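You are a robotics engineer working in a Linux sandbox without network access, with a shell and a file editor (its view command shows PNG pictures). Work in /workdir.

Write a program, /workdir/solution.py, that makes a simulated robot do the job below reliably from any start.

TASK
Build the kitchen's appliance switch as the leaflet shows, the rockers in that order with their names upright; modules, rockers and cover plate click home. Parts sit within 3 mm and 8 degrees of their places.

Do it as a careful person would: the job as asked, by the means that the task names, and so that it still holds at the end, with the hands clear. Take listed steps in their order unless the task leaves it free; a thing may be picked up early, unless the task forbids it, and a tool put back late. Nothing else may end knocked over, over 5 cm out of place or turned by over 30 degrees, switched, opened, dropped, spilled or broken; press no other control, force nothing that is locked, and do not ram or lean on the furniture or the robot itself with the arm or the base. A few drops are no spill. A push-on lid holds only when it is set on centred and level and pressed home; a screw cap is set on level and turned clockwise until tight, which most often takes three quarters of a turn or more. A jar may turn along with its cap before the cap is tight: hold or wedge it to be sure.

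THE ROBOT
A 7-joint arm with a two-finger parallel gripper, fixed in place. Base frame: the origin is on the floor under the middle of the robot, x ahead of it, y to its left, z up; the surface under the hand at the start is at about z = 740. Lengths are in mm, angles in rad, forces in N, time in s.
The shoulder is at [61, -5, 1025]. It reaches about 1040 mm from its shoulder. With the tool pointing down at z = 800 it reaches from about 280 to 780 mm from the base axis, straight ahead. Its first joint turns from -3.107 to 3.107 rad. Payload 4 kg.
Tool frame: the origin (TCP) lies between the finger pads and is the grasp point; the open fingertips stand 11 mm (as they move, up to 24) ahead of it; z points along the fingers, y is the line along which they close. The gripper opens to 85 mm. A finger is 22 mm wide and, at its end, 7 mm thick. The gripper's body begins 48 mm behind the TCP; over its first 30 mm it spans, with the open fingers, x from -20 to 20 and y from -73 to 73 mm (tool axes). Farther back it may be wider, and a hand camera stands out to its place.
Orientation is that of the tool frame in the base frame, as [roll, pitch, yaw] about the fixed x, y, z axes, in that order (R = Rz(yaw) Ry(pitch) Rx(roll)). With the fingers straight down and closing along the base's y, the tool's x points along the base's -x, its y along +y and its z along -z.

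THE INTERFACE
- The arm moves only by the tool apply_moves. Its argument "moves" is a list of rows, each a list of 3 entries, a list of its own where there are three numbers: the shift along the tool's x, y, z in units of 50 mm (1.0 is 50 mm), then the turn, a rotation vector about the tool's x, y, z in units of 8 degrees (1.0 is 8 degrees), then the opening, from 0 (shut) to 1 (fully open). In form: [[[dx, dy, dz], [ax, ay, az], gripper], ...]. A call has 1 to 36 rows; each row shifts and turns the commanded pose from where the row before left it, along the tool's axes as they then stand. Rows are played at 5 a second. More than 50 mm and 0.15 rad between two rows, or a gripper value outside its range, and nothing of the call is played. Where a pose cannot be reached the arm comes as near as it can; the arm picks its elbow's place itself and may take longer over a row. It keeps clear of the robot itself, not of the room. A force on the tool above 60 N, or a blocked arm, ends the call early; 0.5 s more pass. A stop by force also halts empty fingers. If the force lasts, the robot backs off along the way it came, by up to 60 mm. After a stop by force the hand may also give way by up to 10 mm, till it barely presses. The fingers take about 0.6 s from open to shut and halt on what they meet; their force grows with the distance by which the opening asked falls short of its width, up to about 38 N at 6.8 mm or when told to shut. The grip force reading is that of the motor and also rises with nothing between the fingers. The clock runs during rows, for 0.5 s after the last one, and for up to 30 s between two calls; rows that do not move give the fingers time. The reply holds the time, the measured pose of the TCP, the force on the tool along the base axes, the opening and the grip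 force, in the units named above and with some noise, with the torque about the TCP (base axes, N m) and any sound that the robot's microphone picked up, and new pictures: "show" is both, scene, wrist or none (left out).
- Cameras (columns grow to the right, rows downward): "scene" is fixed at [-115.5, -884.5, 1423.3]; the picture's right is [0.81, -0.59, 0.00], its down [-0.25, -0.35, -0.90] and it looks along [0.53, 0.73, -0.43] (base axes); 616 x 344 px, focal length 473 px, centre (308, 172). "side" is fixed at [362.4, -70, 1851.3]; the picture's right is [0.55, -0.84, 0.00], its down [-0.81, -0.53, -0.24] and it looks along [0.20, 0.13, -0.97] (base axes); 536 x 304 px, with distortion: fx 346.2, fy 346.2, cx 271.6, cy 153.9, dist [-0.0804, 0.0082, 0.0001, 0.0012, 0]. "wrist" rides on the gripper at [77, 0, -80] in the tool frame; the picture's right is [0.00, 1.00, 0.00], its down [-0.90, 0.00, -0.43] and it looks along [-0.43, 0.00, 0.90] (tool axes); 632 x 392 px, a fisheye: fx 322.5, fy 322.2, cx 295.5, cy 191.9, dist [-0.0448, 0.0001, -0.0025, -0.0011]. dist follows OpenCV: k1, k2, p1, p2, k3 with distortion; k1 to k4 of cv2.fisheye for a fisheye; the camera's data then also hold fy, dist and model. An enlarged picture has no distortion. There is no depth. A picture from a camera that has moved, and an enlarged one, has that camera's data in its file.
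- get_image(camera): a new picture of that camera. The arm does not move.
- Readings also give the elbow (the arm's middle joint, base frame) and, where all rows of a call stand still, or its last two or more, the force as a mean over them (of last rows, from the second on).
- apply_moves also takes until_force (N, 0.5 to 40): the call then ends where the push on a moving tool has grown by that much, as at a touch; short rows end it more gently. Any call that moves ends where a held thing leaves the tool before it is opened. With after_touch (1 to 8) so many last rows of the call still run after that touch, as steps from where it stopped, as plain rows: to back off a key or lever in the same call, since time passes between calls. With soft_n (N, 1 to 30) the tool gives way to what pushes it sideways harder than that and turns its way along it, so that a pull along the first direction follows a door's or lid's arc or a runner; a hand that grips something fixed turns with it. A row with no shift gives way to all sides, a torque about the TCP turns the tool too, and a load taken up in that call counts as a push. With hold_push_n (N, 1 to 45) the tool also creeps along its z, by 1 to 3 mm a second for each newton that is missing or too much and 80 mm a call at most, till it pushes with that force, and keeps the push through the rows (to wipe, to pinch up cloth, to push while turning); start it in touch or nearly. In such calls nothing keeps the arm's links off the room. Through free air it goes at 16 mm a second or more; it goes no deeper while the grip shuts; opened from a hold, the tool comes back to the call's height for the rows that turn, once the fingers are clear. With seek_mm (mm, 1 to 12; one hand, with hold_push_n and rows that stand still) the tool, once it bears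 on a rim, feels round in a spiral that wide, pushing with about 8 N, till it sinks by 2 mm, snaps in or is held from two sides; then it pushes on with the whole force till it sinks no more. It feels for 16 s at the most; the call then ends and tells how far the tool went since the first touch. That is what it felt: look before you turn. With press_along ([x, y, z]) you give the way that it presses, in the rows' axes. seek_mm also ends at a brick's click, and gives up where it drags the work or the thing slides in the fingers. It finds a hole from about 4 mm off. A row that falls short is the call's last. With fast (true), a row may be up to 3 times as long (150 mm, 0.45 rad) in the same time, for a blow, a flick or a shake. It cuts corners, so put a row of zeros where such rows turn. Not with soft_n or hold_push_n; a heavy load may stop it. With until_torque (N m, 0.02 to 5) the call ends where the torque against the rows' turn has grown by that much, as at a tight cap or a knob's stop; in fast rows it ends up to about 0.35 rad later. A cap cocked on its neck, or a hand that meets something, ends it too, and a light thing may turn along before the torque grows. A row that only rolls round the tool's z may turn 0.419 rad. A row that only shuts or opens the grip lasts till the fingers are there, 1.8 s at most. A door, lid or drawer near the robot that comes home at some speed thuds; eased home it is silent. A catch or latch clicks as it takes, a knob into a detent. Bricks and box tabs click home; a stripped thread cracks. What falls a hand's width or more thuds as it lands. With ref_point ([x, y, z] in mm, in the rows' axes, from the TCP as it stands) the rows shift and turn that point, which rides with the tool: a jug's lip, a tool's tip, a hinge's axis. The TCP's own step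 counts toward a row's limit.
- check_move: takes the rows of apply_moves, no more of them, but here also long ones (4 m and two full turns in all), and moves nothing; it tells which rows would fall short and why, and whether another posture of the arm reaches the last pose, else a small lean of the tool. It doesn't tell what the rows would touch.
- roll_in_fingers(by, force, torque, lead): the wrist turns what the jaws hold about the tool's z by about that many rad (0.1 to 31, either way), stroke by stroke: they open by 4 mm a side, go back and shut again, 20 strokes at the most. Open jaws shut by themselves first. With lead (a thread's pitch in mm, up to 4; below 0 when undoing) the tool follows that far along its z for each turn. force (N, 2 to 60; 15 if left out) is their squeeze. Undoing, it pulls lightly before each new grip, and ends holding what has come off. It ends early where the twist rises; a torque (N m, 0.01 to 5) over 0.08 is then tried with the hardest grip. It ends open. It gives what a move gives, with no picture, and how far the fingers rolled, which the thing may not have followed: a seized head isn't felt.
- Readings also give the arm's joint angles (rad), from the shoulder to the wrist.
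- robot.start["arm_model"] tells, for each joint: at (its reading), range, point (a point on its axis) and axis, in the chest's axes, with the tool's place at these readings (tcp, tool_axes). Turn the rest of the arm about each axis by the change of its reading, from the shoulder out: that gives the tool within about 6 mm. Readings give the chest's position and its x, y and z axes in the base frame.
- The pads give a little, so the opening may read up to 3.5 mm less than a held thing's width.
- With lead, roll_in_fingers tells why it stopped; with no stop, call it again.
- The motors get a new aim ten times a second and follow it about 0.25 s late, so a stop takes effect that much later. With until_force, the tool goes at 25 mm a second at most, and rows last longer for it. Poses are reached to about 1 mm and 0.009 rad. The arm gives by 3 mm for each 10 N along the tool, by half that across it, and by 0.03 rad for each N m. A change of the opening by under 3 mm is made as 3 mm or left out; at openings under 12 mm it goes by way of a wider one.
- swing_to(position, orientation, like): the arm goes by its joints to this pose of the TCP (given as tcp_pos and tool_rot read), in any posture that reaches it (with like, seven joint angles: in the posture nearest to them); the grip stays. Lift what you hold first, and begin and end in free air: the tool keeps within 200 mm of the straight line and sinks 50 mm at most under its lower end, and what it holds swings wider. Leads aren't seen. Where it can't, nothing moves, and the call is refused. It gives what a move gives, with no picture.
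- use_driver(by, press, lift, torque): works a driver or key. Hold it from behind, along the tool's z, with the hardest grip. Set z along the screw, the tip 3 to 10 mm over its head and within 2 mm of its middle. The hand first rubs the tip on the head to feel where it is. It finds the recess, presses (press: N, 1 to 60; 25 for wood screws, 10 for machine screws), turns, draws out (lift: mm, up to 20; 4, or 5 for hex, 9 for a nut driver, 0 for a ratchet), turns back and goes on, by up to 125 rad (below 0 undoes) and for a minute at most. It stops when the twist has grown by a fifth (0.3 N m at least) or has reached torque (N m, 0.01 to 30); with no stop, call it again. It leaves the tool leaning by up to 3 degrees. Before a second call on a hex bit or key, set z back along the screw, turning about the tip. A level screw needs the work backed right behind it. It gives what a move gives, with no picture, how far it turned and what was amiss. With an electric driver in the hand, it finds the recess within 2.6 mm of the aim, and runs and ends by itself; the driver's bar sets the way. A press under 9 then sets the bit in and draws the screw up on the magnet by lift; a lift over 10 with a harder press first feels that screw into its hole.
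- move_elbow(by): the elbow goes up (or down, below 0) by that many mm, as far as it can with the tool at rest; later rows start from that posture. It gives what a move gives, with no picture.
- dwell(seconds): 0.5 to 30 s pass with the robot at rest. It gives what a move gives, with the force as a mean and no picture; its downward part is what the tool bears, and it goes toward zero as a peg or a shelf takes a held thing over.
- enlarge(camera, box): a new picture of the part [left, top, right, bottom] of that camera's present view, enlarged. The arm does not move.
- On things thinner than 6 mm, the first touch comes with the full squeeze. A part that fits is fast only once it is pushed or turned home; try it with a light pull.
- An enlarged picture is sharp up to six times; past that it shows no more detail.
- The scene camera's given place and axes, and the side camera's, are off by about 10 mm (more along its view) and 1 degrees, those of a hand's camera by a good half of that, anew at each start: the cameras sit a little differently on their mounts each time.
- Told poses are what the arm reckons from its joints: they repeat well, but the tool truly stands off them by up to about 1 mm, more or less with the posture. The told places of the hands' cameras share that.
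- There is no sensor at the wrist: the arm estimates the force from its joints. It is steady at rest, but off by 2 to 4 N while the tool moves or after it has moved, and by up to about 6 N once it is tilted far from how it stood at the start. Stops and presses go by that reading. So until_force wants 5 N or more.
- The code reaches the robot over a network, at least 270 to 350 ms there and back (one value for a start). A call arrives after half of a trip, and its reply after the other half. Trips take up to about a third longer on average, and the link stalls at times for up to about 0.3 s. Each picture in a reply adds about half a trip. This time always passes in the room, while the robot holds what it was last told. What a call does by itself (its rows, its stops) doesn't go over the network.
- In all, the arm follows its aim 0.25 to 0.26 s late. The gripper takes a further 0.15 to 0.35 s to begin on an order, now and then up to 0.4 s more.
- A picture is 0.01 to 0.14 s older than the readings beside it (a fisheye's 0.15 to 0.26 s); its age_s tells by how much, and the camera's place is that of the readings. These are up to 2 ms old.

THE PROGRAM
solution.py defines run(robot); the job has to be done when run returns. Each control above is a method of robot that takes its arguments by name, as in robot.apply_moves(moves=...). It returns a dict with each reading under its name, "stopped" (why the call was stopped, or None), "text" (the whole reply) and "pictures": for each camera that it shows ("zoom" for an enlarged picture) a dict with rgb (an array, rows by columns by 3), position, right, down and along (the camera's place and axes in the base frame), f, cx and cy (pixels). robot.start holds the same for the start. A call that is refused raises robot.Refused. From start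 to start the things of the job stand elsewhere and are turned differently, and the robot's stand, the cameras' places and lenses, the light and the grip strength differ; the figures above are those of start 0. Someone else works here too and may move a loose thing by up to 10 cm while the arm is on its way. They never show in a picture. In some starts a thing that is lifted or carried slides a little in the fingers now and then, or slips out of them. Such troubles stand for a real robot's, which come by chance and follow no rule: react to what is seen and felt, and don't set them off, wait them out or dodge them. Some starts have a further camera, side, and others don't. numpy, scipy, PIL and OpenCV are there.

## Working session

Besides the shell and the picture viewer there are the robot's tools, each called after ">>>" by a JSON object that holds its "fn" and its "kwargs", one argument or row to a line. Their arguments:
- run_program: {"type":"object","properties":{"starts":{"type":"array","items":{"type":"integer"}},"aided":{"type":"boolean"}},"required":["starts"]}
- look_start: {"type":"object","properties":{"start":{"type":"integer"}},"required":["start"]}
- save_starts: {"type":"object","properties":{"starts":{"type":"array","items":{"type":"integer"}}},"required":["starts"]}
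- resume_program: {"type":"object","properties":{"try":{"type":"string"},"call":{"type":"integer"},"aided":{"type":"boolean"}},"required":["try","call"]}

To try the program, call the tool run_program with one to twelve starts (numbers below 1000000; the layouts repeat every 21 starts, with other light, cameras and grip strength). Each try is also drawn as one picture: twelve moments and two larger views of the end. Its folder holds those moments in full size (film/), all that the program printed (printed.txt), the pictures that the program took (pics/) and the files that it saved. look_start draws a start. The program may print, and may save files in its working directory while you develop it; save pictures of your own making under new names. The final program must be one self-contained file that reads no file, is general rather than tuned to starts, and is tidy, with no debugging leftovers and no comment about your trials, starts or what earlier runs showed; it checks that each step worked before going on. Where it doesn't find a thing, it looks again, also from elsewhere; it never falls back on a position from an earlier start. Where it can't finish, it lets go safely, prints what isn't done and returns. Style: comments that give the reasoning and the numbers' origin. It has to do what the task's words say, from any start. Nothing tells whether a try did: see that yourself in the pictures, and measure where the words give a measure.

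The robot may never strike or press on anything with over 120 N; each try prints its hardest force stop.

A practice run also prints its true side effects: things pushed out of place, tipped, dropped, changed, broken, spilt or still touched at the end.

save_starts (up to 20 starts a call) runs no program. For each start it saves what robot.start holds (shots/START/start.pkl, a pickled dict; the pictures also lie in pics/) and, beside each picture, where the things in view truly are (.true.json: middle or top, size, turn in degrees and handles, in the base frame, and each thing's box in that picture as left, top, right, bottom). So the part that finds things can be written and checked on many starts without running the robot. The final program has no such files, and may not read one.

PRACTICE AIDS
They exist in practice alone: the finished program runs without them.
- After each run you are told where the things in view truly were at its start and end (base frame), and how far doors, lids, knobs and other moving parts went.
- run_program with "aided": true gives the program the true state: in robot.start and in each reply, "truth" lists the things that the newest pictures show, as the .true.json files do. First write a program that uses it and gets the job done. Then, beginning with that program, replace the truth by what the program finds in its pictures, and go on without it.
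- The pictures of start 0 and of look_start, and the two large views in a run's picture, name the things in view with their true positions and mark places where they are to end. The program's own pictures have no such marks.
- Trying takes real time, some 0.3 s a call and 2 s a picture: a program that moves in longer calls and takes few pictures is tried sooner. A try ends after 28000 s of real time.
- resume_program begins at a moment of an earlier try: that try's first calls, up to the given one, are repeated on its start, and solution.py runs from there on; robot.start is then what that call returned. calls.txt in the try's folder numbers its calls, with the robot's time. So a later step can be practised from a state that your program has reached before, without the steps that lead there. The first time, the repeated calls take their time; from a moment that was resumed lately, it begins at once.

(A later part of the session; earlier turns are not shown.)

```bash
cd /workdir && cat dev/src/50_bench.py dev/src/60_grasp.py
```

```text
# ---------------------------------------------------------------- the bench

HUES = {"red": 0, "orange": 26, "yellow": 50, "green": 130, "blue": 218}    # in degrees
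CELL = 10
CELLS = np.stack(np.meshgrid(*2 * [np.arange(-1200, 1201, CELL)]), -1)      # a map of all within reach


def colour_gaps(rgb):
    """How far the hue of these colours is from each of the rockers' hues, in degrees."""
    hues = cv2.cvtColor(np.float32(rgb).reshape(1, -1, 3), cv2.COLOR_RGB2HSV)[0, :, :1]
    return np.abs(wrap((hues - list(HUES.values())) * DEG)) / DEG


def vividness(rgb):
    """A rocker's colour has 0.35 or more of it, and grey has hardly any."""
    return 1 - rgb.min(-1) / (rgb.max(-1) + 1)


def label(view, shape, place):
    """The name of a part that this view shows, or None: rockers are told apart by their colour.

    Sunlight can overexpose a face, so that orange looks yellow. If it does so to all in sight, this is just a "rocker".
    """
    if shape is not ROCKER:
        return shape.name
    half = np.ptp(shape.corners, axis=0) / 2
    sight = unit(carry(inverse(place), view.eye) - shape.middle)
    for axis in np.argsort(-np.abs(sight) / half):      # the face that looks largest comes first
        normal, across, along = np.roll(np.eye(3), -axis, 0)
        points = carry(place, shape.middle + np.sign(sight) * normal * half + square(3, 1, across, along))
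        colour = np.median(sample(view.rgb, view.project(points)), 0)
        if abs(sight[axis]) > 0.25 and view.shows(points).mean() > 0.8 and (colour / view.gains).max() < 250:
            return list(HUES)[colour_gaps(colour).argmin()] + " rocker" if vividness(colour) > 0.2 else None
    return shape.name


def apart(shape, a, b):
    """How far the shape's corners are from each other in two poses, on average."""
    return length(carry(a, shape.corners) - carry(b, shape.corners)).mean()


def grow(mask, pixels):
    return cv2.dilate(mask.astype(np.uint8), np.ones((2 * pixels + 1,) * 2, np.uint8)) > 0


class Bench:
    """What the hand camera has found out about the bench and the things on it."""

    def __init__(self, robot, arm):
        self.robot, self.arm = robot, arm
        self.things = []
        self.parts = [FRAME, MODULE, ROCKER, COVER]     # the shapes that may lie about
        self.held = self.hold = None    # the thing in the fingers, and its pose on the tool
        self.lacking = None         # the shape of a part that has got lost and need not lie flat
        self.level = 740.0          # the bench's top, roughly; a touch measures it later
        self.doubt = 8.0            # how far a height may be off, the camera's mount included
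        self.mount = np.eye(4)      # the camera's true pose, from its told one
        self.bare = np.zeros(CELLS.shape[:2], bool)
        self.lens = View(robot.start["pictures"]["wrist"], 1, self.mount, arm.tool, arm.gap)
        self.gains = self.lens.white_balance(self.level)
        self.seat = inverse(arm.tool) @ self.lens.told      # the camera's told pose on the tool

    def named(self, name):
        return [thing for thing in self.things if thing.name == name]

    def learn(self, thing):
        """Note a thing, in place of an earlier sighting of it."""
        several = thing.name in ("module", "rocker")
        self.things = [other for other in self.things if other.name != thing.name
                       or (several and length(other.middle - thing.middle) > 15)] + [thing]

    def forget(self, thing):
        self.things = [other for other in self.things if other is not thing]

    def resting(self, rest, point, yaw):
        return shift(point[0], point[1], self.level) @ turn(yaw * Z) @ rest

    # ---- room to move

    def room(self, gap, part=None, hold=None):
        """A function that tells how far the hand, or else the arm's links, stay from everything.

        The part is no obstacle; with a hold, it rides on the tool.
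        """
        spheres = hand_spheres(gap)
        if hold is not None:
            spheres = np.vstack([spheres, np.insert(carry(hold, part.shape.points[::5]), 3, 0, 1)])

        def measure(tools, skeletons):
            if tools is None:
                centres, radii = Chain.spheres(skeletons), 60     # links of 46 mm radius, and a margin
            else:
                centres = spheres[:, :3] @ tools[:, :3, :3].transpose(0, 2, 1) + tools[:, None, :3, 3]
                radii = spheres[:, 3]
            # A hand that nears the top does so on purpose, so the top needs no margin for the fingers.
            gaps = [centres[..., 2] - self.level + 2]
            if tools is not None and not self.named("leaflet"):
                gaps[0] = gaps[0] - 300         # until it is found, the leaflet may stand anywhere
            gaps += [thing.distance(centres) - (4 if thing.shape is LEAFLET else 0)
                     for thing in self.things if thing is not part]
            return (np.min(gaps, 0) - radii).min(1)
        return measure

    def possible(self, tools, room, margin=1.5, slack=0.0):
        """For each of these tool poses: whether the arm reaches it and nothing is in the way."""
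        good = room(tools, None) > margin
        if good.any():
            _, skeletons, met = self.arm.chain.solve(tools[good], slack)
            good[good] = met & (room(None, skeletons) > 0)
        return good

    def free_map(self, part):
        """For each cell: how far it is from the bench's edge and from all but this part."""
        free = self.bare.copy()
        points = np.insert(CELLS[free], 2, self.level + 5, 1)
        free[free] = np.min([thing.distance(points) for thing in self.things if thing is not part], 0) > 0
        return np.float32(CELL * ndimage.distance_transform_edt(free))

    # ---- looking

    def view(self, picture):
        view = View(picture, self.gains, self.mount, self.arm.tool, self.arm.gap)
        # A picture's pose is a newer reading of the tool's than the last move's.
        self.arm.tool = view.told @ inverse(self.seat)
        if self.held:
            self.held.place = self.arm.tool @ self.hold
        return view

    def zoom(self, points, subject=None):
        """An enlarged picture round these points; what is near and not under the subject may hide it."""
        self.lens.camera = self.arm.tool @ self.seat @ self.mount
        pixels = self.lens.project(points)
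        # Enlarging sharpens up to six times.
        half = np.clip(0.5 * np.ptp(pixels, axis=0).max() + 10, self.lens.size[0] / 12, self.lens.size[1] / 2 - 1)
        centre = np.clip((pixels.min(0) + pixels.max(0)) / 2, half, self.lens.size - half - 1)
        reply = self.robot.enlarge(camera="wrist", box=np.r_[centre - half, centre + half].astype(int).tolist())
        view = self.view(reply["pictures"]["zoom"])
        floor = np.vstack(subject.solids)[:, 2].min() + 3 if subject else self.level
        view.screens += [corners for thing in self.things if thing is not subject for corners in thing.solids
                         if corners[:, 2].max() > floor
                         and length(thing.middle - view.eye) < length(points.mean(0) - view.eye) + 250]
        return view

    def scan(self, shapes=None):
        """Take a picture, forget the parts that are gone, and take a close look at what is new."""
        view = self.view(self.robot.get_image(camera="wrist")["pictures"]["wrist"])
        ground = np.insert(CELLS, 2, self.level, -1).astype(float)
        green = view.holds(ground) & (sample(view.foreign, view.project(ground)) < -0.5)
        labels, count = ndimage.label(green)
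        if count:
            self.bare |= labels == np.bincount(labels[green]).argmax()
        for thing in [thing for thing in self.things if thing.loose]:
            view.screens = view.fingers + [c for other in self.things if other is not thing for c in other.solids]
            points = carry(thing.place, thing.shape.points)
            if view.shows(points).mean() > 0.8 and np.mean(sample(view.foreign, view.project(points)) > 0) < 0.1:
                self.forget(thing)
        if self.bare.sum() > 100:
            self.examine(view, self.parts if shapes is None else shapes)
        return view

    def examine(self, view, shapes):
        """Find the blots on the bench's top that no known thing explains, and recognise them."""
        top = np.zeros(self.bare.shape, np.uint8)
        cv2.fillConvexPoly(top, cv2.convexHull(np.argwhere(self.bare.T).astype(np.int32)), 1)
        # Parts are 8 to 40 mm high, so their outlines lie about 10 mm over the top.
        ground = view.ground(view.pixels, self.level + 10)
        on_top = sample(cv2.erode(top, None), (ground[..., :2] - CELLS[0, 0]) / CELL) > 0
        unseen = ~(on_top & view.holds(ground)) | grow(view.paint(view.fingers), 2 + int(self.doubt))
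        new = ndimage.binary_closing(view.foreign > 0, iterations=2) & ~unseen
        for _ in range(20):
            known = grow(view.paint([corners for thing in self.things for corners in thing.solids]), 4)
            blots = ndimage.binary_opening(new & ~known)
            labels, _ = ndimage.label(blots)
            # What is cut off by the fingers or the bench's edge is left for another view.
            blots &= ~np.isin(labels, labels[grow(unseen, 1)])
            if not blots.any():
                return
            blot = labels == np.bincount(labels[blots]).argmax()
            centre, sides, _ = cv2.minAreaRect(np.float32(ground[blot][:, :2]))
            fitting = [shape for shape in shapes if 0.55 < max(sides) / (2 * shape.radius) < 1.5 and min(sides) > 12]
            thing = self.recognise(fitting, centre) if fitting else None
            if thing is None and MODULE in shapes and 45 < max(sides) < 260 and min(sides) > 20:
                # Small parts that lie close together make one blot; begin with its thickest spot.
                thickest = ground.reshape(-1, 3)[ndimage.distance_transform_edt(blot).argmax()]
                thing = self.recognise((MODULE, ROCKER), thickest)
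            if thing is None:
                new &= ~blot
            else:
                new &= ~grow(view.paint(thing.solids), 4)
                self.learn(thing)

    def recognise(self, shapes, point):
        """The thing of one of these shapes that lies near this point, in whatever way, or None."""
        radius = max(shape.radius for shape in shapes)
        view = self.zoom(np.r_[point[:2], self.level + 10] + ring(radius, radius, 0) * 1.1)
        found = []
        for shape in shapes:
            step = shape.step
            yaws = np.arange(0, 2 * np.pi, 1.5 * step / shape.radius)
            places = [self.resting(rest, point, yaw) for rest in shape.rests for yaw in yaws]
            for guess in distinct(view.search(shape, places, square(5 * step, step), step, True), 10, 0.3):
                place, share, _ = view.fit(shape, guess, flat_spread(self.doubt), reach=1.5 * step)
                found.append((share + view.contrast(shape, place)[0] + view.favour(shape, place), share, shape, place))
        score, share, shape, place = max(found, key=lambda entry: entry[0])
        if self.lacking in shapes and share < 0.75:
            part = self.tilted(view, self.lacking, np.r_[point[:2], self.level + 15], max(0.58, share + 0.08))
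            if part:
                return part
        name = label(view, shape, place)
        if not name or score < 1.0 or share < 0.58 or view.shows(carry(place, shape.points)).mean() < 0.7:
            return None
        return Thing(shape, place, name)

    def tilted(self, view, shape, point, least, others=()):
        """The part of this shape that lies near the point at any tilt, if more than `least` of its edges fit."""
        box = self.named("box")[0]

        def sunk(place):
            points = carry(place, shape.points)
            return -min(points[:, 2].min() - self.level, box.distance(points).min())

        place, share = view.search_all_round(shape, point, sunk, others)
        points, name = carry(place, shape.points), label(view, shape, place)
        if not name or share < least or view.contrast(shape, place)[0] < 0.2 or view.shows(points).mean() < 0.7:
            return None
        return Thing(shape, place, name, fallen=True)

    def changed_spots(self, shape, view):
        """Where such a part may have fallen, by what is foreign in this view; big blots near the box first."""
        box, spots = self.named("box")[0], []
        blots = ndimage.binary_opening(ndimage.binary_closing(view.foreign > 0, iterations=4), iterations=3)
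        others = [corners for thing in self.things if thing.loose for corners in thing.solids]
        labels, count = ndimage.label(blots & ~grow(view.paint(view.fingers + others), 4))
        for index in range(count):
            centre, sides, _ = cv2.minAreaRect(np.float32(view.pixels[labels == index + 1]))
            # Down the blot's ray, as far as a part's middle could get: about 12 mm from the work or the bench.
            ray = view.ground(centre, self.level + np.arange(130.0, 10, -2))
            spot = ray[np.argmax(np.append(box.distance(ray[:-1]) < 12, True))]
            if max(sides) > 0.6 * shape.radius * view.scale(spot):
                spots.append((np.sum(labels == index + 1) / (30 + box.distance(spot[None])[0]), spot))
        return [spot for _, spot in sorted(spots, key=lambda entry: -entry[0])[:3]]

    def close_view(self, thing, margin, instead=None):
        corners = carry(thing.place, thing.shape.corners)
        return self.zoom(corners + unit(corners - thing.middle) * margin, instead or thing)

    def track(self, thing, spread=None, axes=np.eye(3), reach=8.0, angle=0.2, instead=None):
        """Measure anew a thing that may have slid and turned in the plane of the first two axes.

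        Gives the view that showed it, or None.
        """
        shape, middle = thing.shape, thing.middle
        view = self.close_view(thing, reach + 2, instead)
        lying, spread = spread is None, spread or (ANY_WAY if thing.fallen else flat_spread(self.doubt))
        fits = []
        for step in min(shape.step, reach / 2) * np.array([1, 0.5]):
            angles = np.linspace(-angle, angle, 2 * int(angle * shape.radius / step / 1.5) + 3)
            places = [shift(middle) @ turn(axes[:, 2] * a) @ shift(-middle) @ thing.place for a in angles]
            found = view.search(shape, places, square(reach, step, axes[:, 0], axes[:, 1]), step, False)
            guesses = [place for _, place in (found[:8] if fits else found[:4] + [(0, thing.place)])]
            fits += [view.fit(shape, guess, spread, axes, 1.5 * step) for guess in guesses]
            # A point on an edge speaks for a pose and one off all edges against it; a far pose needs more proof.
            merits = [(share - 0.4) * count - 0.7 * apart(shape, place, thing.place) for place, share, count in fits]
            place, share, _ = fits[np.argmax(merits)]
            if share > 0.7:     # otherwise the search is made again, twice as finely
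                break
        if shape is FRAME and lying:
            place, share = view.either_face(place, spread)
        if share < 0.55:        # a right fit has 0.7 or more of its points on edges, a wrong one about 0.35
            return None
        thing.place = place
        return view

    def calibrate(self, sightings, level=None):
        """Find the camera's true mount from (told camera pose, box in camera) pairs: the box stands still.

        The box's height and the camera's height on the tool trade against each other
        unless a touch has given the bench's level.
        """
        box = self.named("box")[0]

        def placed(x):
            return self.resting(BOX.rests[0] @ shift(0, 0, x[8]), x[6:8], x[9])

        def misfit(x):
            # The mount is off by about 6 mm and 0.6 degrees, a told pose by under 1 mm.
            terms = [x[:6] / np.repeat([6, 0.01], 3), [(self.level + x[8] - level) / 0.1 if level else x[8] / 8]]
            for told, seen in sightings:
                spread = np.repeat([0.3 + length(seen[:3, 3]) / 1000, 0.002], 3)
                terms.append(difference(placed(x), told @ nudge(x[:6]) @ seen) / spread)
            return np.concatenate(terms)

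        x = least_squares(misfit, np.r_[np.zeros(6), box.middle[:2], 0, heading(box.place[:, 0])],
                          loss="soft_l1", x_scale="jac").x
        box.place, self.mount = placed(x), nudge(x[:6])
        self.level += x[8]

    def find_leaflet(self, view):
        """Look for the sheet's lower edge: paper above it, bench before it and at its ends.

        It faces the reader, as the board's arrow does, and may stand anywhere round the box.
        """
        box = self.named("box")[0]
        view.screens = view.fingers + box.solids
        across = np.linspace(-195, 195, 14)
        paper = carry(SHEET, [[x, y, 0] for x in across for y in (20, 70)])
        front = np.array([[x, -14, 0] for x in across])
        ends = [np.array([[x * side, y, 0] for x in (226, 240) for y in (30, 60)]) for side in (-1, 1)]
        offsets, best, guess = square(480, 12), 0, None
        for yaw in heading(box.place[:, 0]) + np.arange(-24, 25, 3) * DEG:
            place = self.resting(np.eye(4), box.middle, yaw)

            def foreign(points):
                return sample(view.clear_foreign, view.project(carry(place, points) + offsets[:, None])).mean(1)

            # From aside the sheet hides the bench at its far end; there, look past its edge.
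            signs = [foreign(paper), -foreign(front)] + [-np.minimum(foreign(end), foreign(carry(SHEET, end)))
                                                         for end in ends]
            scores = np.min(signs, 0) + np.mean(signs, 0)
            if scores.max() > best:
                best, guess = scores.max(), shift(offsets[scores.argmax()]) @ place
        guesses = [self.resting(np.eye(4), old.place[:, 3], heading(old.place[:, 0])) for old in self.named("leaflet")]
        guesses += [guess] if best > 1.2 else []
        # The printed borders run 5 mm inside the sheet's edges, so begin from either side of them.
        fits = [view.fit(LEAFLET, guess @ shift(offset), flat_spread(self.doubt, 0.003), reach=14)
                for guess in guesses for offset in square(12, 12)]
        if fits:
            place, share, count = max(fits, key=lambda fit: (fit[1] - 0.5) * fit[2])
            if share > 0.75 and count > 55:
                self.learn(Thing(LEAFLET, place))

    def read_order(self):
        """The rockers' colours from left to right in the leaflet's view from above, or None."""
        page = self.named("leaflet")[0].place @ SHEET
        row = PANEL + np.outer(np.arange(-2, 3), [PANEL_PITCH, 0, 0])
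        view = self.zoom(carry(page, PANEL + ring(90, 60, 0)), self.named("leaflet")[0])
        if not view.shows(carry(page, row)).all():
            return None
        patches = row[:, None] + square(0.25 * PANEL_PITCH, 0.25 * PANEL_PITCH)
        best, order = 0, None
        for offset in square(14, 1):
            colours = sample(view.rgb, view.project(carry(page, patches + offset)))
            likeness = np.exp(-(colour_gaps(colours).reshape(5, -1, 5) / 20) ** 2)
            match = (vividness(colours)[..., None] * likeness).mean(1)
            places, hues = linear_sum_assignment(-match)
            if match[places, hues].min() > best:
                best, order = match[places, hues].min(), [list(HUES)[hue] for hue in hues]
        return order if best > 0.15 else None


# ---------------------------------------------------------------- grasps

HOVER = 60.0        # over a grasp: clear of all parts, and the camera sees the part between the fingers
END_GRIP = 60.0     # from a long part's middle; the 28 mm beyond it can swing through under the gripper's body
TIP_GAP = 1.5       # under the fingertips, for the arm's error of about 1 mm
# More than 62 degrees of lean would bring the gripper's body down on the bench.
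LEANS = DEG * np.r_[0, np.outer([10, 18, 26, 35, 45, 50, 55, 58, 62], [1, -1]).ravel()]
SKEWS = DEG * np.outer([9, 18, 27, 36, 41, 45], [1, -1]).ravel()
PAD = np.array([[x, 0, -back] for x in range(-10, 11, 2) for back in range(1, 30, 2)], float)   # 4 mm2 each


class Grasp:
    """A way to take a part: the tool's pose in the part's axes, and the gaps shut and open.

    A skewed grasp meets the part's corners. That is firm enough to carry it,
    but it may or may not turn straight as the fingers close.
    """

    def __init__(self, tool, width, opening, skew, cost):
        self.tool, self.width, self.opening, self.skew, self.cost = tool, width, opening, skew, cost


def tip_corners(tool, width):
    return carry(tool, ring(11, width / 2 + 7, fingertip(width)))


def grasps(shape, up, later_up, leans=LEANS, skews=(0,), floor=None):
    """The grasps that keep the fingers over the bench while `up`, and then `later_up`, points upward.

    With a floor, the fingertips keep over that height in the part instead.
    """
    if shape.long and up @ later_up < -0.9:
        return overturning_grasps(shape, up)
    found = []
    for rank, (middle, axis, width, half) in enumerate(shape.grips):
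        if max(abs(axis @ up), abs(axis @ later_up)) > 0.15:
            continue
        level = unit(np.cross(up, axis))
        pad = PAD + fingertip(width) * Z
        for lean, side in itertools.product(leans, (1, -1)):
            along = np.cos(lean) * np.cross(level, axis) + np.sin(lean) * level
            if along @ later_up > -np.cos(64 * DEG):
                continue
            tool = pose(np.c_[np.cross(side * axis, along), side * axis, along],
                        middle - (fingertip(width) - 7) * along)

            def lifted(tool, way):
                ground = (shape.corners @ way).min() if floor is None else floor
                return shift(way * max(0, ground + TIP_GAP - (tip_corners(tool, width) @ way).min())) @ tool

            # Of a leaning pad only a corner meets a flat part; bring that corner to the grip's middle.
            tool = lifted(tool, up)
            points = carry(tool, pad) - middle
            low = np.abs(points @ up) < np.abs(up) @ half
            if not low.any():
                continue
            tool = lifted(shift(-level * (points[low] @ level).mean()) @ tool, later_up)
            area = 4 * (np.abs(carry(tool, pad) - middle) <= np.add(half, axis)).all(1).sum()
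            if area < 28:
                continue
            cost = np.arccos(min(-along @ up, -along @ later_up, 1)) + 0.4 * rank + 30 / area
            for skew in skews:
                skewed = shift(middle) @ turn(skew * up) @ shift(-np.array(middle)) @ tool
                span, across, points = width, skewed[:3, 1], shape.points - middle
                if skew:
                    between = points[np.abs(points @ np.cross(up, across)) < 14] @ across
                    span, skewed = np.ptp(between), shift(across * (between.max() + between.min()) / 2) @ skewed
                # The narrower opening is for a part that lies close to another.
                found += [Grasp(skewed, width, round(span + play), skew, cost + abs(skew) + extra)
                          for play, extra in ((14, 0), (7, 0.3)) if span + play < 85]
    return found


def seating_grasps(shape):
    """From straight above and across the row, with the fingertips over the face that is seated."""
    return [grasp for grasp in grasps(shape, Z, Z, leans=(0,), floor=0) if abs(grasp.tool[1, 1]) > 0.9]


def overturning_grasps(shape, up):
    """For a long part on its back: across one end, with the hand leaning far out over that end."""
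    found = [grasp for grasp in grasps(shape, up, up, DEG * np.array([55, -55])) if abs(grasp.tool[1, 1]) > 0.9]
    for grasp in found:
        grasp.tool = shift(-np.sign(grasp.tool[0, 2]) * END_GRIP * X) @ grasp.tool
    return found


def laying(shape, hold, up):
    """Tool poses in a held part's axes that set it down with this way up, from its first touch on.

    The hand cannot turn a long part all the way over. It sets it steeply on its far end instead,
    and comes down in an arc round that end while the part turns on between the pads.
    """
    tool = inverse(hold)
    lean = np.arccos(np.clip(-tool[:3, 2] @ up, -1, 1))
    if not shape.long or lean < 80 * DEG:
        return tool[None]
    outward = np.sign(tool[0, 3]) * X
    end, pads = shape.corners[np.argmin(shape.corners @ (outward + up))], shape.middle + END_GRIP * outward
    # The hand keeps a lean of 50 degrees, with the camera under it; lower than 12 that would touch the bench.
    slants = [shift(end) @ turn(angle * np.cross(outward, up)) @ shift(-end)
              for angle in np.linspace(lean - 50 * DEG, 12 * DEG, 12)]
    return np.array([shift(carry(slant, pads) - carry(slants[0], pads)) @ slants[0] @ tool for slant in slants])


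def column(tool):
    """Poses on the way down to this one."""
    return np.array([shift(0, 0, height) @ tool for height in (0, 10, 25, HOVER)])
```

```bash
cd /workdir && sed -n 1,310p dev/src/70_job.py
```

```text
# ---------------------------------------------------------------- the job

# How far over its seat a part first meets its guides. In them it stays up to
# 2.7 mm high until it is pressed; on top of them it would stay 5 mm high or more.
ENTRY = {"frame": 7.5, "module": 27.0, "rocker": 5.0, "cover": 11.0}
PROUD = 4.0
MODULE_SEAT, ROCKER_SEAT = 8.5, 16.5        # over the box's top
HALF_TURN = turn(np.pi * Z)
ALOFT = 400.0   # a swing by the joints may sink 50 mm and must clear the leaflet, 265 mm high
LIFT = 25.0     # of a part over the bench, before it is carried off
EMPTY = 8.0     # a gap under this holds nothing: no part is thinner than 12 mm where it is held


class Job:
    def __init__(self, robot):
        self.robot, self.arm = robot, Arm(robot)
        self.bench, self.chain = Bench(robot, self.arm), self.arm.chain
        self.box = None         # with all that is mounted on it
        self.work = None        # the shape of the frame with all that is mounted on it
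        self.anchor = None      # the box's pose as calibrated; it is screwed to the bench
        self.seats = {}         # for a part's name, the poses on the box that it may end in, the next two first
        self.grasp = self.origin = None     # how the held part was taken, and where it lay
        self.post = None        # a tool pose high over the box
        self.earlier = {}       # for a part's name, the view from there before it was fetched
        self.tried = []         # grasps (tool poses) and parking places that were used for the present step

    # ---- getting about

    def travel(self, goal, opening=None):
        arm, bench = self.arm, self.bench
        room = bench.room(max(arm.gap, opening or 0), bench.held, bench.hold)
        path = arm.route(arm.joints, arm.aim, goal, room)
        if path is None:
            raise Trouble("there is no free way there")
        arm.follow(path, opening)
        arm.lift_elbow()

    def look_at(self, point, distance, twists=(0, 90, -90), gap=0):
        """Bring the camera this far from the point; whether it got there.

        Shut fingers hide the least, open ones leave the middle of the picture free.
        """
        bearing, room = heading(point - self.chain.hub), self.bench.room(gap)
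        for twist in twists:
            # With the camera outward, a lean of 25 degrees lets it look straight down.
            for lean in (25, 12, 40, 0, 55) if twist == 0 else (0, 12, 25, -12):
                tool = self.chain.from_polar([0, bearing, 0, 0, -lean * DEG, twist * DEG])[0]
                tool[:3, 3] += point - carry(tool @ self.bench.seat, [0, -0.05 * distance, distance])
                if self.bench.possible(tool[None], room, 20)[0]:
                    try:
                        self.travel(tool, gap)
                        return True
                    except Trouble:
                        continue
        return False

    def lookouts(self, near=None):
        """Go from one high view to the next, the nearest to that point first; each covers about 600 x 1200 mm."""
        fans = [[(680, 0), (680, 45), (680, -45)],
                [(r, side * b) for r, b in ((370, 20), (370, 70), (530, 25), (850, 22), (700, 80)) for side in (1, -1)]]
        for fan in fans:
            points = [self.chain.hub + [r * np.cos(b * DEG), r * np.sin(b * DEG), self.bench.level] for r, b in fan]
            while points:
                here = self.arm.tool[:3, 3] if near is None else near
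                point = points.pop(int(np.argmin(length(np.array(points) - here))))
                if self.look_at(point, 490):
                    yield

    # ---- getting to know the bench

    def find_box_and_leaflet(self):
        bench, views = self.bench, []
        self.arm.unwind(bench.level + ALOFT)
        for _ in self.lookouts(self.chain.hub + [680, 0, 0]):
            views.append(bench.scan([BOX]))
            if bench.named("box"):
                break
        else:
            raise Trouble("the box is nowhere to be seen")
        self.box = bench.named("box")[0]
        # Further views are taken only while none has shown the leaflet.
        further = (bench.scan([]) for x, y, twist in itertools.product((0, 150, -150), (170, 320), (0, 90, -90))
                   if self.look_at(carry(self.box.place, [x, y, -52]), 490, (twist,)))
        for view in itertools.chain(views, further):
            bench.find_leaflet(view)
            if bench.named("leaflet"):
                return
        raise Trouble("the leaflet is nowhere to be seen")

    def calibrate(self):
        """See the box from several sides to find the camera's mount, and touch it for its height."""
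        bench, sightings = self.bench, []
        twist = self.chain.twists(self.box.place[None] @ DOWN)[0] / DEG
        twists = sorted([twist, twist - np.copysign(180, twist)], key=lambda t: abs(t - self.arm.joints[6] / DEG))
        for distance, twist in ((270, twists[0]), (330, 0), (270, twists[1]), (300, 45), (300, -45)):
            if len(sightings) < 3 and self.look_at(self.box.middle, distance, (twist,)):
                seen = Thing(BOX, self.box.place)
                view = bench.track(seen, flat_spread(10, 0.03), reach=20, angle=0.06, instead=self.box)
                if view:
                    sightings.append((view.told, inverse(view.camera) @ seen.place))
        if len(sightings) < 3:
            raise Trouble("the box could not be measured")
        bench.calibrate(sightings)
        # With 45 mm between them, the fingertips come down on the box's two long walls.
        tool = self.over(self.box.place, 45)
        self.travel(shift(0, 0, 20) @ tool, 45)
        if not self.arm.feel(shift(0, 0, -15) @ tool, 6, 10):
            raise Trouble("the box is not where it was seen")
        level = carry(self.arm.tool, fingertip(self.arm.gap) * Z)[2] - BOX.rests[0][2, 3]
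        self.arm.rise(40)
        bench.calibrate(sightings, level)
        bench.doubt, self.anchor = 1.0, self.box.place

    def over(self, place, gap):
        """The handier tool pose that has the fingertips at this place, closing along its y."""
        tools = np.array([place @ side @ DOWN @ shift(0, 0, -fingertip(gap)) for side in (np.eye(4), HALF_TURN)])
        twists = self.chain.twists(tools)
        return tools[np.argmin(np.abs(twists - self.arm.joints[6]) + 9 * (np.abs(twists) > 2.5))]

    def read_leaflet(self):
        for distance, twist in itertools.product((400, 490), (0, 90, -90)):
            leaflet = self.bench.named("leaflet")[0]
            if self.look_at(carry(leaflet.place, [40, -40, 0]), distance, (twist,)):
                self.bench.find_leaflet(self.bench.scan([]))
                order = self.bench.read_order()
                if order:
                    return order
        raise Trouble("the leaflet could not be read")

    def loose(self, name):
        return [thing for thing in self.bench.named(name) if thing.loose]

    def survey(self, enough, near=None):
        """Look over the bench until `enough` holds."""
        for _ in self.lookouts(near):
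            self.bench.scan()
            if enough():
                return

    def overview(self):
        """See the box and what is round it, each time from the same pose."""
        if self.post is not None:
            self.travel(self.post, 85)
        elif self.look_at(self.anchor[:3, 3], 360, gap=85):
            self.post = self.arm.aim
        else:
            raise Trouble("the box cannot be seen from above")
        self.bench.scan()
        return self.bench.zoom(self.anchor[:3, 3] + ring(200, 200, 0))

    def tell_colours(self):
        """Name the rockers that were overexposed: of two opposite sides, one is in the shade."""
        for part in self.loose("rocker"):
            views = (self.bench.track(part) for twist in (90, -90) if self.look_at(part.middle, 160, (twist,), 85))
            names = (label(view, ROCKER, part.place) for view in views if view)
            part.name = next((name for name in names if name != "rocker"), None)
            self.bench.forget(part)
            if part.name:
                self.bench.learn(part)

    def search(self, name, shape, count):
        """Of this name there should be so many loose parts. One that is lacking may have fallen on the work."""
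        near, bench, spots = self.arm.tool[:3, 3], self.bench, []

        def complete():
            self.tell_colours()
            return len(self.loose(name)) >= count

        bench.lacking = shape
        if not complete():
            now = self.overview()
            # The height is half way up what has been built.
            now.screens, now.foreign = now.fingers, now.changes(self.earlier[name], bench.level + 40)
            spots = bench.changed_spots(shape, now)
        for spot in spots:
            if not complete():
                self.find_fallen(shape, spot, now)
        if not complete():
            self.survey(complete, near)
        bench.lacking = None
        for part in self.loose(name):
            if part.fallen and self.look_at(part.middle, 130 + shape.radius, (90, -90, 0), 85):
                if not bench.track(part, reach=12):
                    bench.forget(part)
        if not complete() and any(spot[2] > bench.level + 50 for spot in spots):
            raise Trouble("something that cannot be made out lies on the work")

    def find_fallen(self, shape, spot, overview):
        """One view tells little about a dark part among others, and not its height; so see it from three sides."""
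        views = []
        for twist in (90, 0, -90) if self.arm.joints[6] > 0 else (-90, 0, 90):
            if self.look_at(spot, 130 + 2 * shape.radius, (twist,), 85):
                views.append(self.bench.zoom(spot + (shape.radius + 20) * block(-1, 1, -1, 1, -0.3, 0.3)))
                views[-1].screens = views[-1].fingers
        part = self.bench.tilted(overview, shape, spot, 0.56, views)
        if part:
            self.bench.learn(part)

    # ---- planning

    def repeats(self, poses, within):
        """How often each of these poses has been tried: what did not help once, seldom does a second time."""
        return sum((length(poses[:, :3, 3] - old[:3, 3]) < within)
                   & (length(poses[:, :3, :3] - old[:3, :3]).max(1) < 0.1) for old in self.tried)

    def takeable(self, part, candidates, slack=0.0):
        """Those grasps that can be made where the part lies, the best first."""
        found = []
        for opening in {grasp.opening for grasp in candidates}:
            group = [grasp for grasp in candidates if grasp.opening == opening]
            tools = np.array([column(part.place @ grasp.tool) for grasp in group])
            good = self.bench.possible(tools.reshape(-1, 4, 4), self.bench.room(opening), slack=slack)
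            twists = np.abs(self.chain.twists(tools[:, 0]))
            costs = np.array([grasp.cost for grasp in group]) + 0.15 * twists + self.repeats(tools[:, 0], 8)
            found += itertools.compress(zip(costs, group), good.reshape(len(group), -1).all(1))
        return [grasp for _, grasp in sorted(found, key=lambda entry: entry[0])]

    def seatings(self, part, slack=0.0):
        """The (grasp, seat) pairs that take an upright part straight to a seat, the best first."""
        if part.up[2] < 0.95:
            return []
        pairs = list(itertools.product(self.takeable(part, seating_grasps(part.shape), slack),
                                       self.seats[part.name][:2]))
        if not pairs:
            return []
        picks = np.array([part.place @ grasp.tool for grasp, _ in pairs])
        twists = self.chain.twists(picks)
        hovers = np.array([self.anchor @ shift(0, 0, self.headroom(part, seat)) @ seat @ grasp.tool
                           for grasp, seat in pairs])
        good = self.bench.possible(hovers, self.bench.room(pairs[0][0].opening, part))
        turns = np.abs(self.chain.twists(hovers) - twists) + np.abs(twists - self.arm.joints[6])
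        costs = np.array([grasp.cost for grasp, _ in pairs]) + 0.1 * turns + self.repeats(picks, 8)
        return [pairs[i] for i in np.argsort(costs) if good[i]]

    def seat_under(self, part):
        """The seat whose guides a fallen part has dropped into, unless it was pressed there in vain; or None."""
        for seat in self.seats[part.name]:
            offset = difference(self.anchor @ seat, part.place @ shift(0, 0, part.shape.corners[:, 2].min()))
            offset[2] -= part.shape.corners[:, 2].min()
            # Up to a tilt of 20 degrees a module's chamfers still lead it into its window.
            if (length(offset[:2]) < 4 and offset[2] < ENTRY[part.shape.name] + 3 and length(offset[3:]) < 20 * DEG
                    and not self.repeats(self.anchor @ seat[None], 1)):
                return seat
        return None

    def headroom(self, part, seat):
        """How far over its seat a part is clear of all that is built so far."""
        return self.box.shape.corners[:, 2].max() - carry(seat, part.shape.corners)[:, 2].min() + 12

    def ready(self, part, place):
        """Whether a part that lay at this place could be taken to its seat, or else be stood up."""
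        place, part.place = part.place, place
        spare = -SLACK / 2      # it will not come to lie at exactly this place
        # A quarter turn is easiest with the hand leaning by half of it before, and by the other half after.
        result = (self.seatings(part, spare) if part.up[2] > 0.95
                  else self.takeable(part, grasps(part.shape, part.up, Z, DEG * np.array([45, -45])), spare))
        part.place = place
        return bool(result)

    def parking(self, part, hold, opening, rest, joints, start):
        """A free place where a part so held can be set down in this rest, if possible ready for more; or None."""
        bench = self.bench
        free = bench.free_map(part)
        radii = length(CELLS - self.chain.hub[:2])
        spots = CELLS[::4, ::4][((free > 45) & (radii > 380) & (radii < 700))[::4, ::4]]
        if not len(spots):
            return None
        # Short ways are best, and at 520 mm out the hand can lean most ways.
        costs = (length(spots - part.middle[:2]) + length(spots - self.box.middle[:2])
                 + 2 * np.abs(length(spots - self.chain.hub[:2]) - 520)) / 500
        goals = np.array([bench.resting(rest, spot, yaw) for spot in spots for yaw in np.arange(0, 360, 20) * DEG])
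        outline = part.shape.points[::8] @ goals[:, :2, :3].transpose(0, 2, 1) + goals[:, None, :2, 3]
        space = sample(free, (outline - CELLS[0, 0]) / CELL).min(1)
        way = laying(part.shape, hold, rest[2, :3])
        tools = goals @ way[-1]
        costs = (np.repeat(costs, 18) + 0.3 * np.abs(self.chain.twists(tools) - joints[6])
                 - np.minimum(space, 70) / 50 + self.repeats(goals, 90))
        order = np.argsort(costs)[space[np.argsort(costs)] > 28]
        room, laden = bench.room(opening, part), bench.room(opening, part, hold)
        batches = (order[first:first + 60] for first in range(0, len(order), 60))
        candidates = (i for batch in batches for i in batch[bench.possible(tools[batch], room, 1)][:3])
        makeshift = None
        for i in itertools.islice(candidates, 24):
            ready = self.ready(part, goals[i])
            poses = np.vstack([goals[i] @ way, column(tools[i])])
            if ((ready or makeshift is None) and bench.possible(poses, room, 1).all()
                    and self.arm.route(joints, start, shift(0, 0, LIFT) @ poses[0], laden)):
                if ready:
                    return goals[i]
                makeshift = goals[i]
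        return makeshift

    def relocation(self, part):
        """A grasp and a rest that bring the part nearer to being seated: upright if that can be, or None."""
        arm, makeshift = self.arm, None
        rests = sorted(part.shape.rests, key=lambda rest: -round(rest[2, 2]) - 0.5 * (rest[2, :3] @ part.up))
        # A small part on its back is first laid on a side.
        options = [(rest, {}) for rest in rests if rest[2, 2] > (0.9 if part.up[2] > 0.95 or part.shape.long else -0.9)]
        # Failing that it is only moved: taken plainly, above the edge of the 12 mm board, or askew.
        board = (part.shape.corners @ part.rest[2, :3]).min() + 12
        options += [(part.rest, way) for way in ({}, {"floor": board}, {"skews": SKEWS})]
        # A tilted part is taken as if it lay on a sloping bench, on either of the sides that it lies between.
        ups = [rest[2, :3] for rest in rests if rest[2, :3] @ part.up > 0.5]
        for rest, way in options:
            candidates = [grasp for up in ups for grasp in grasps(part.shape, up, rest[2, :3], **way)]
            for grasp in self.takeable(part, candidates)[:6]:
                tool = part.place @ grasp.tool
                if arm.route(arm.joints, arm.aim, shift(0, 0, HOVER) @ tool, self.bench.room(grasp.opening)):
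                    lifted = shift(0, 0, LIFT) @ tool
                    joints = self.chain.solve(lifted[None])[0][0]
```

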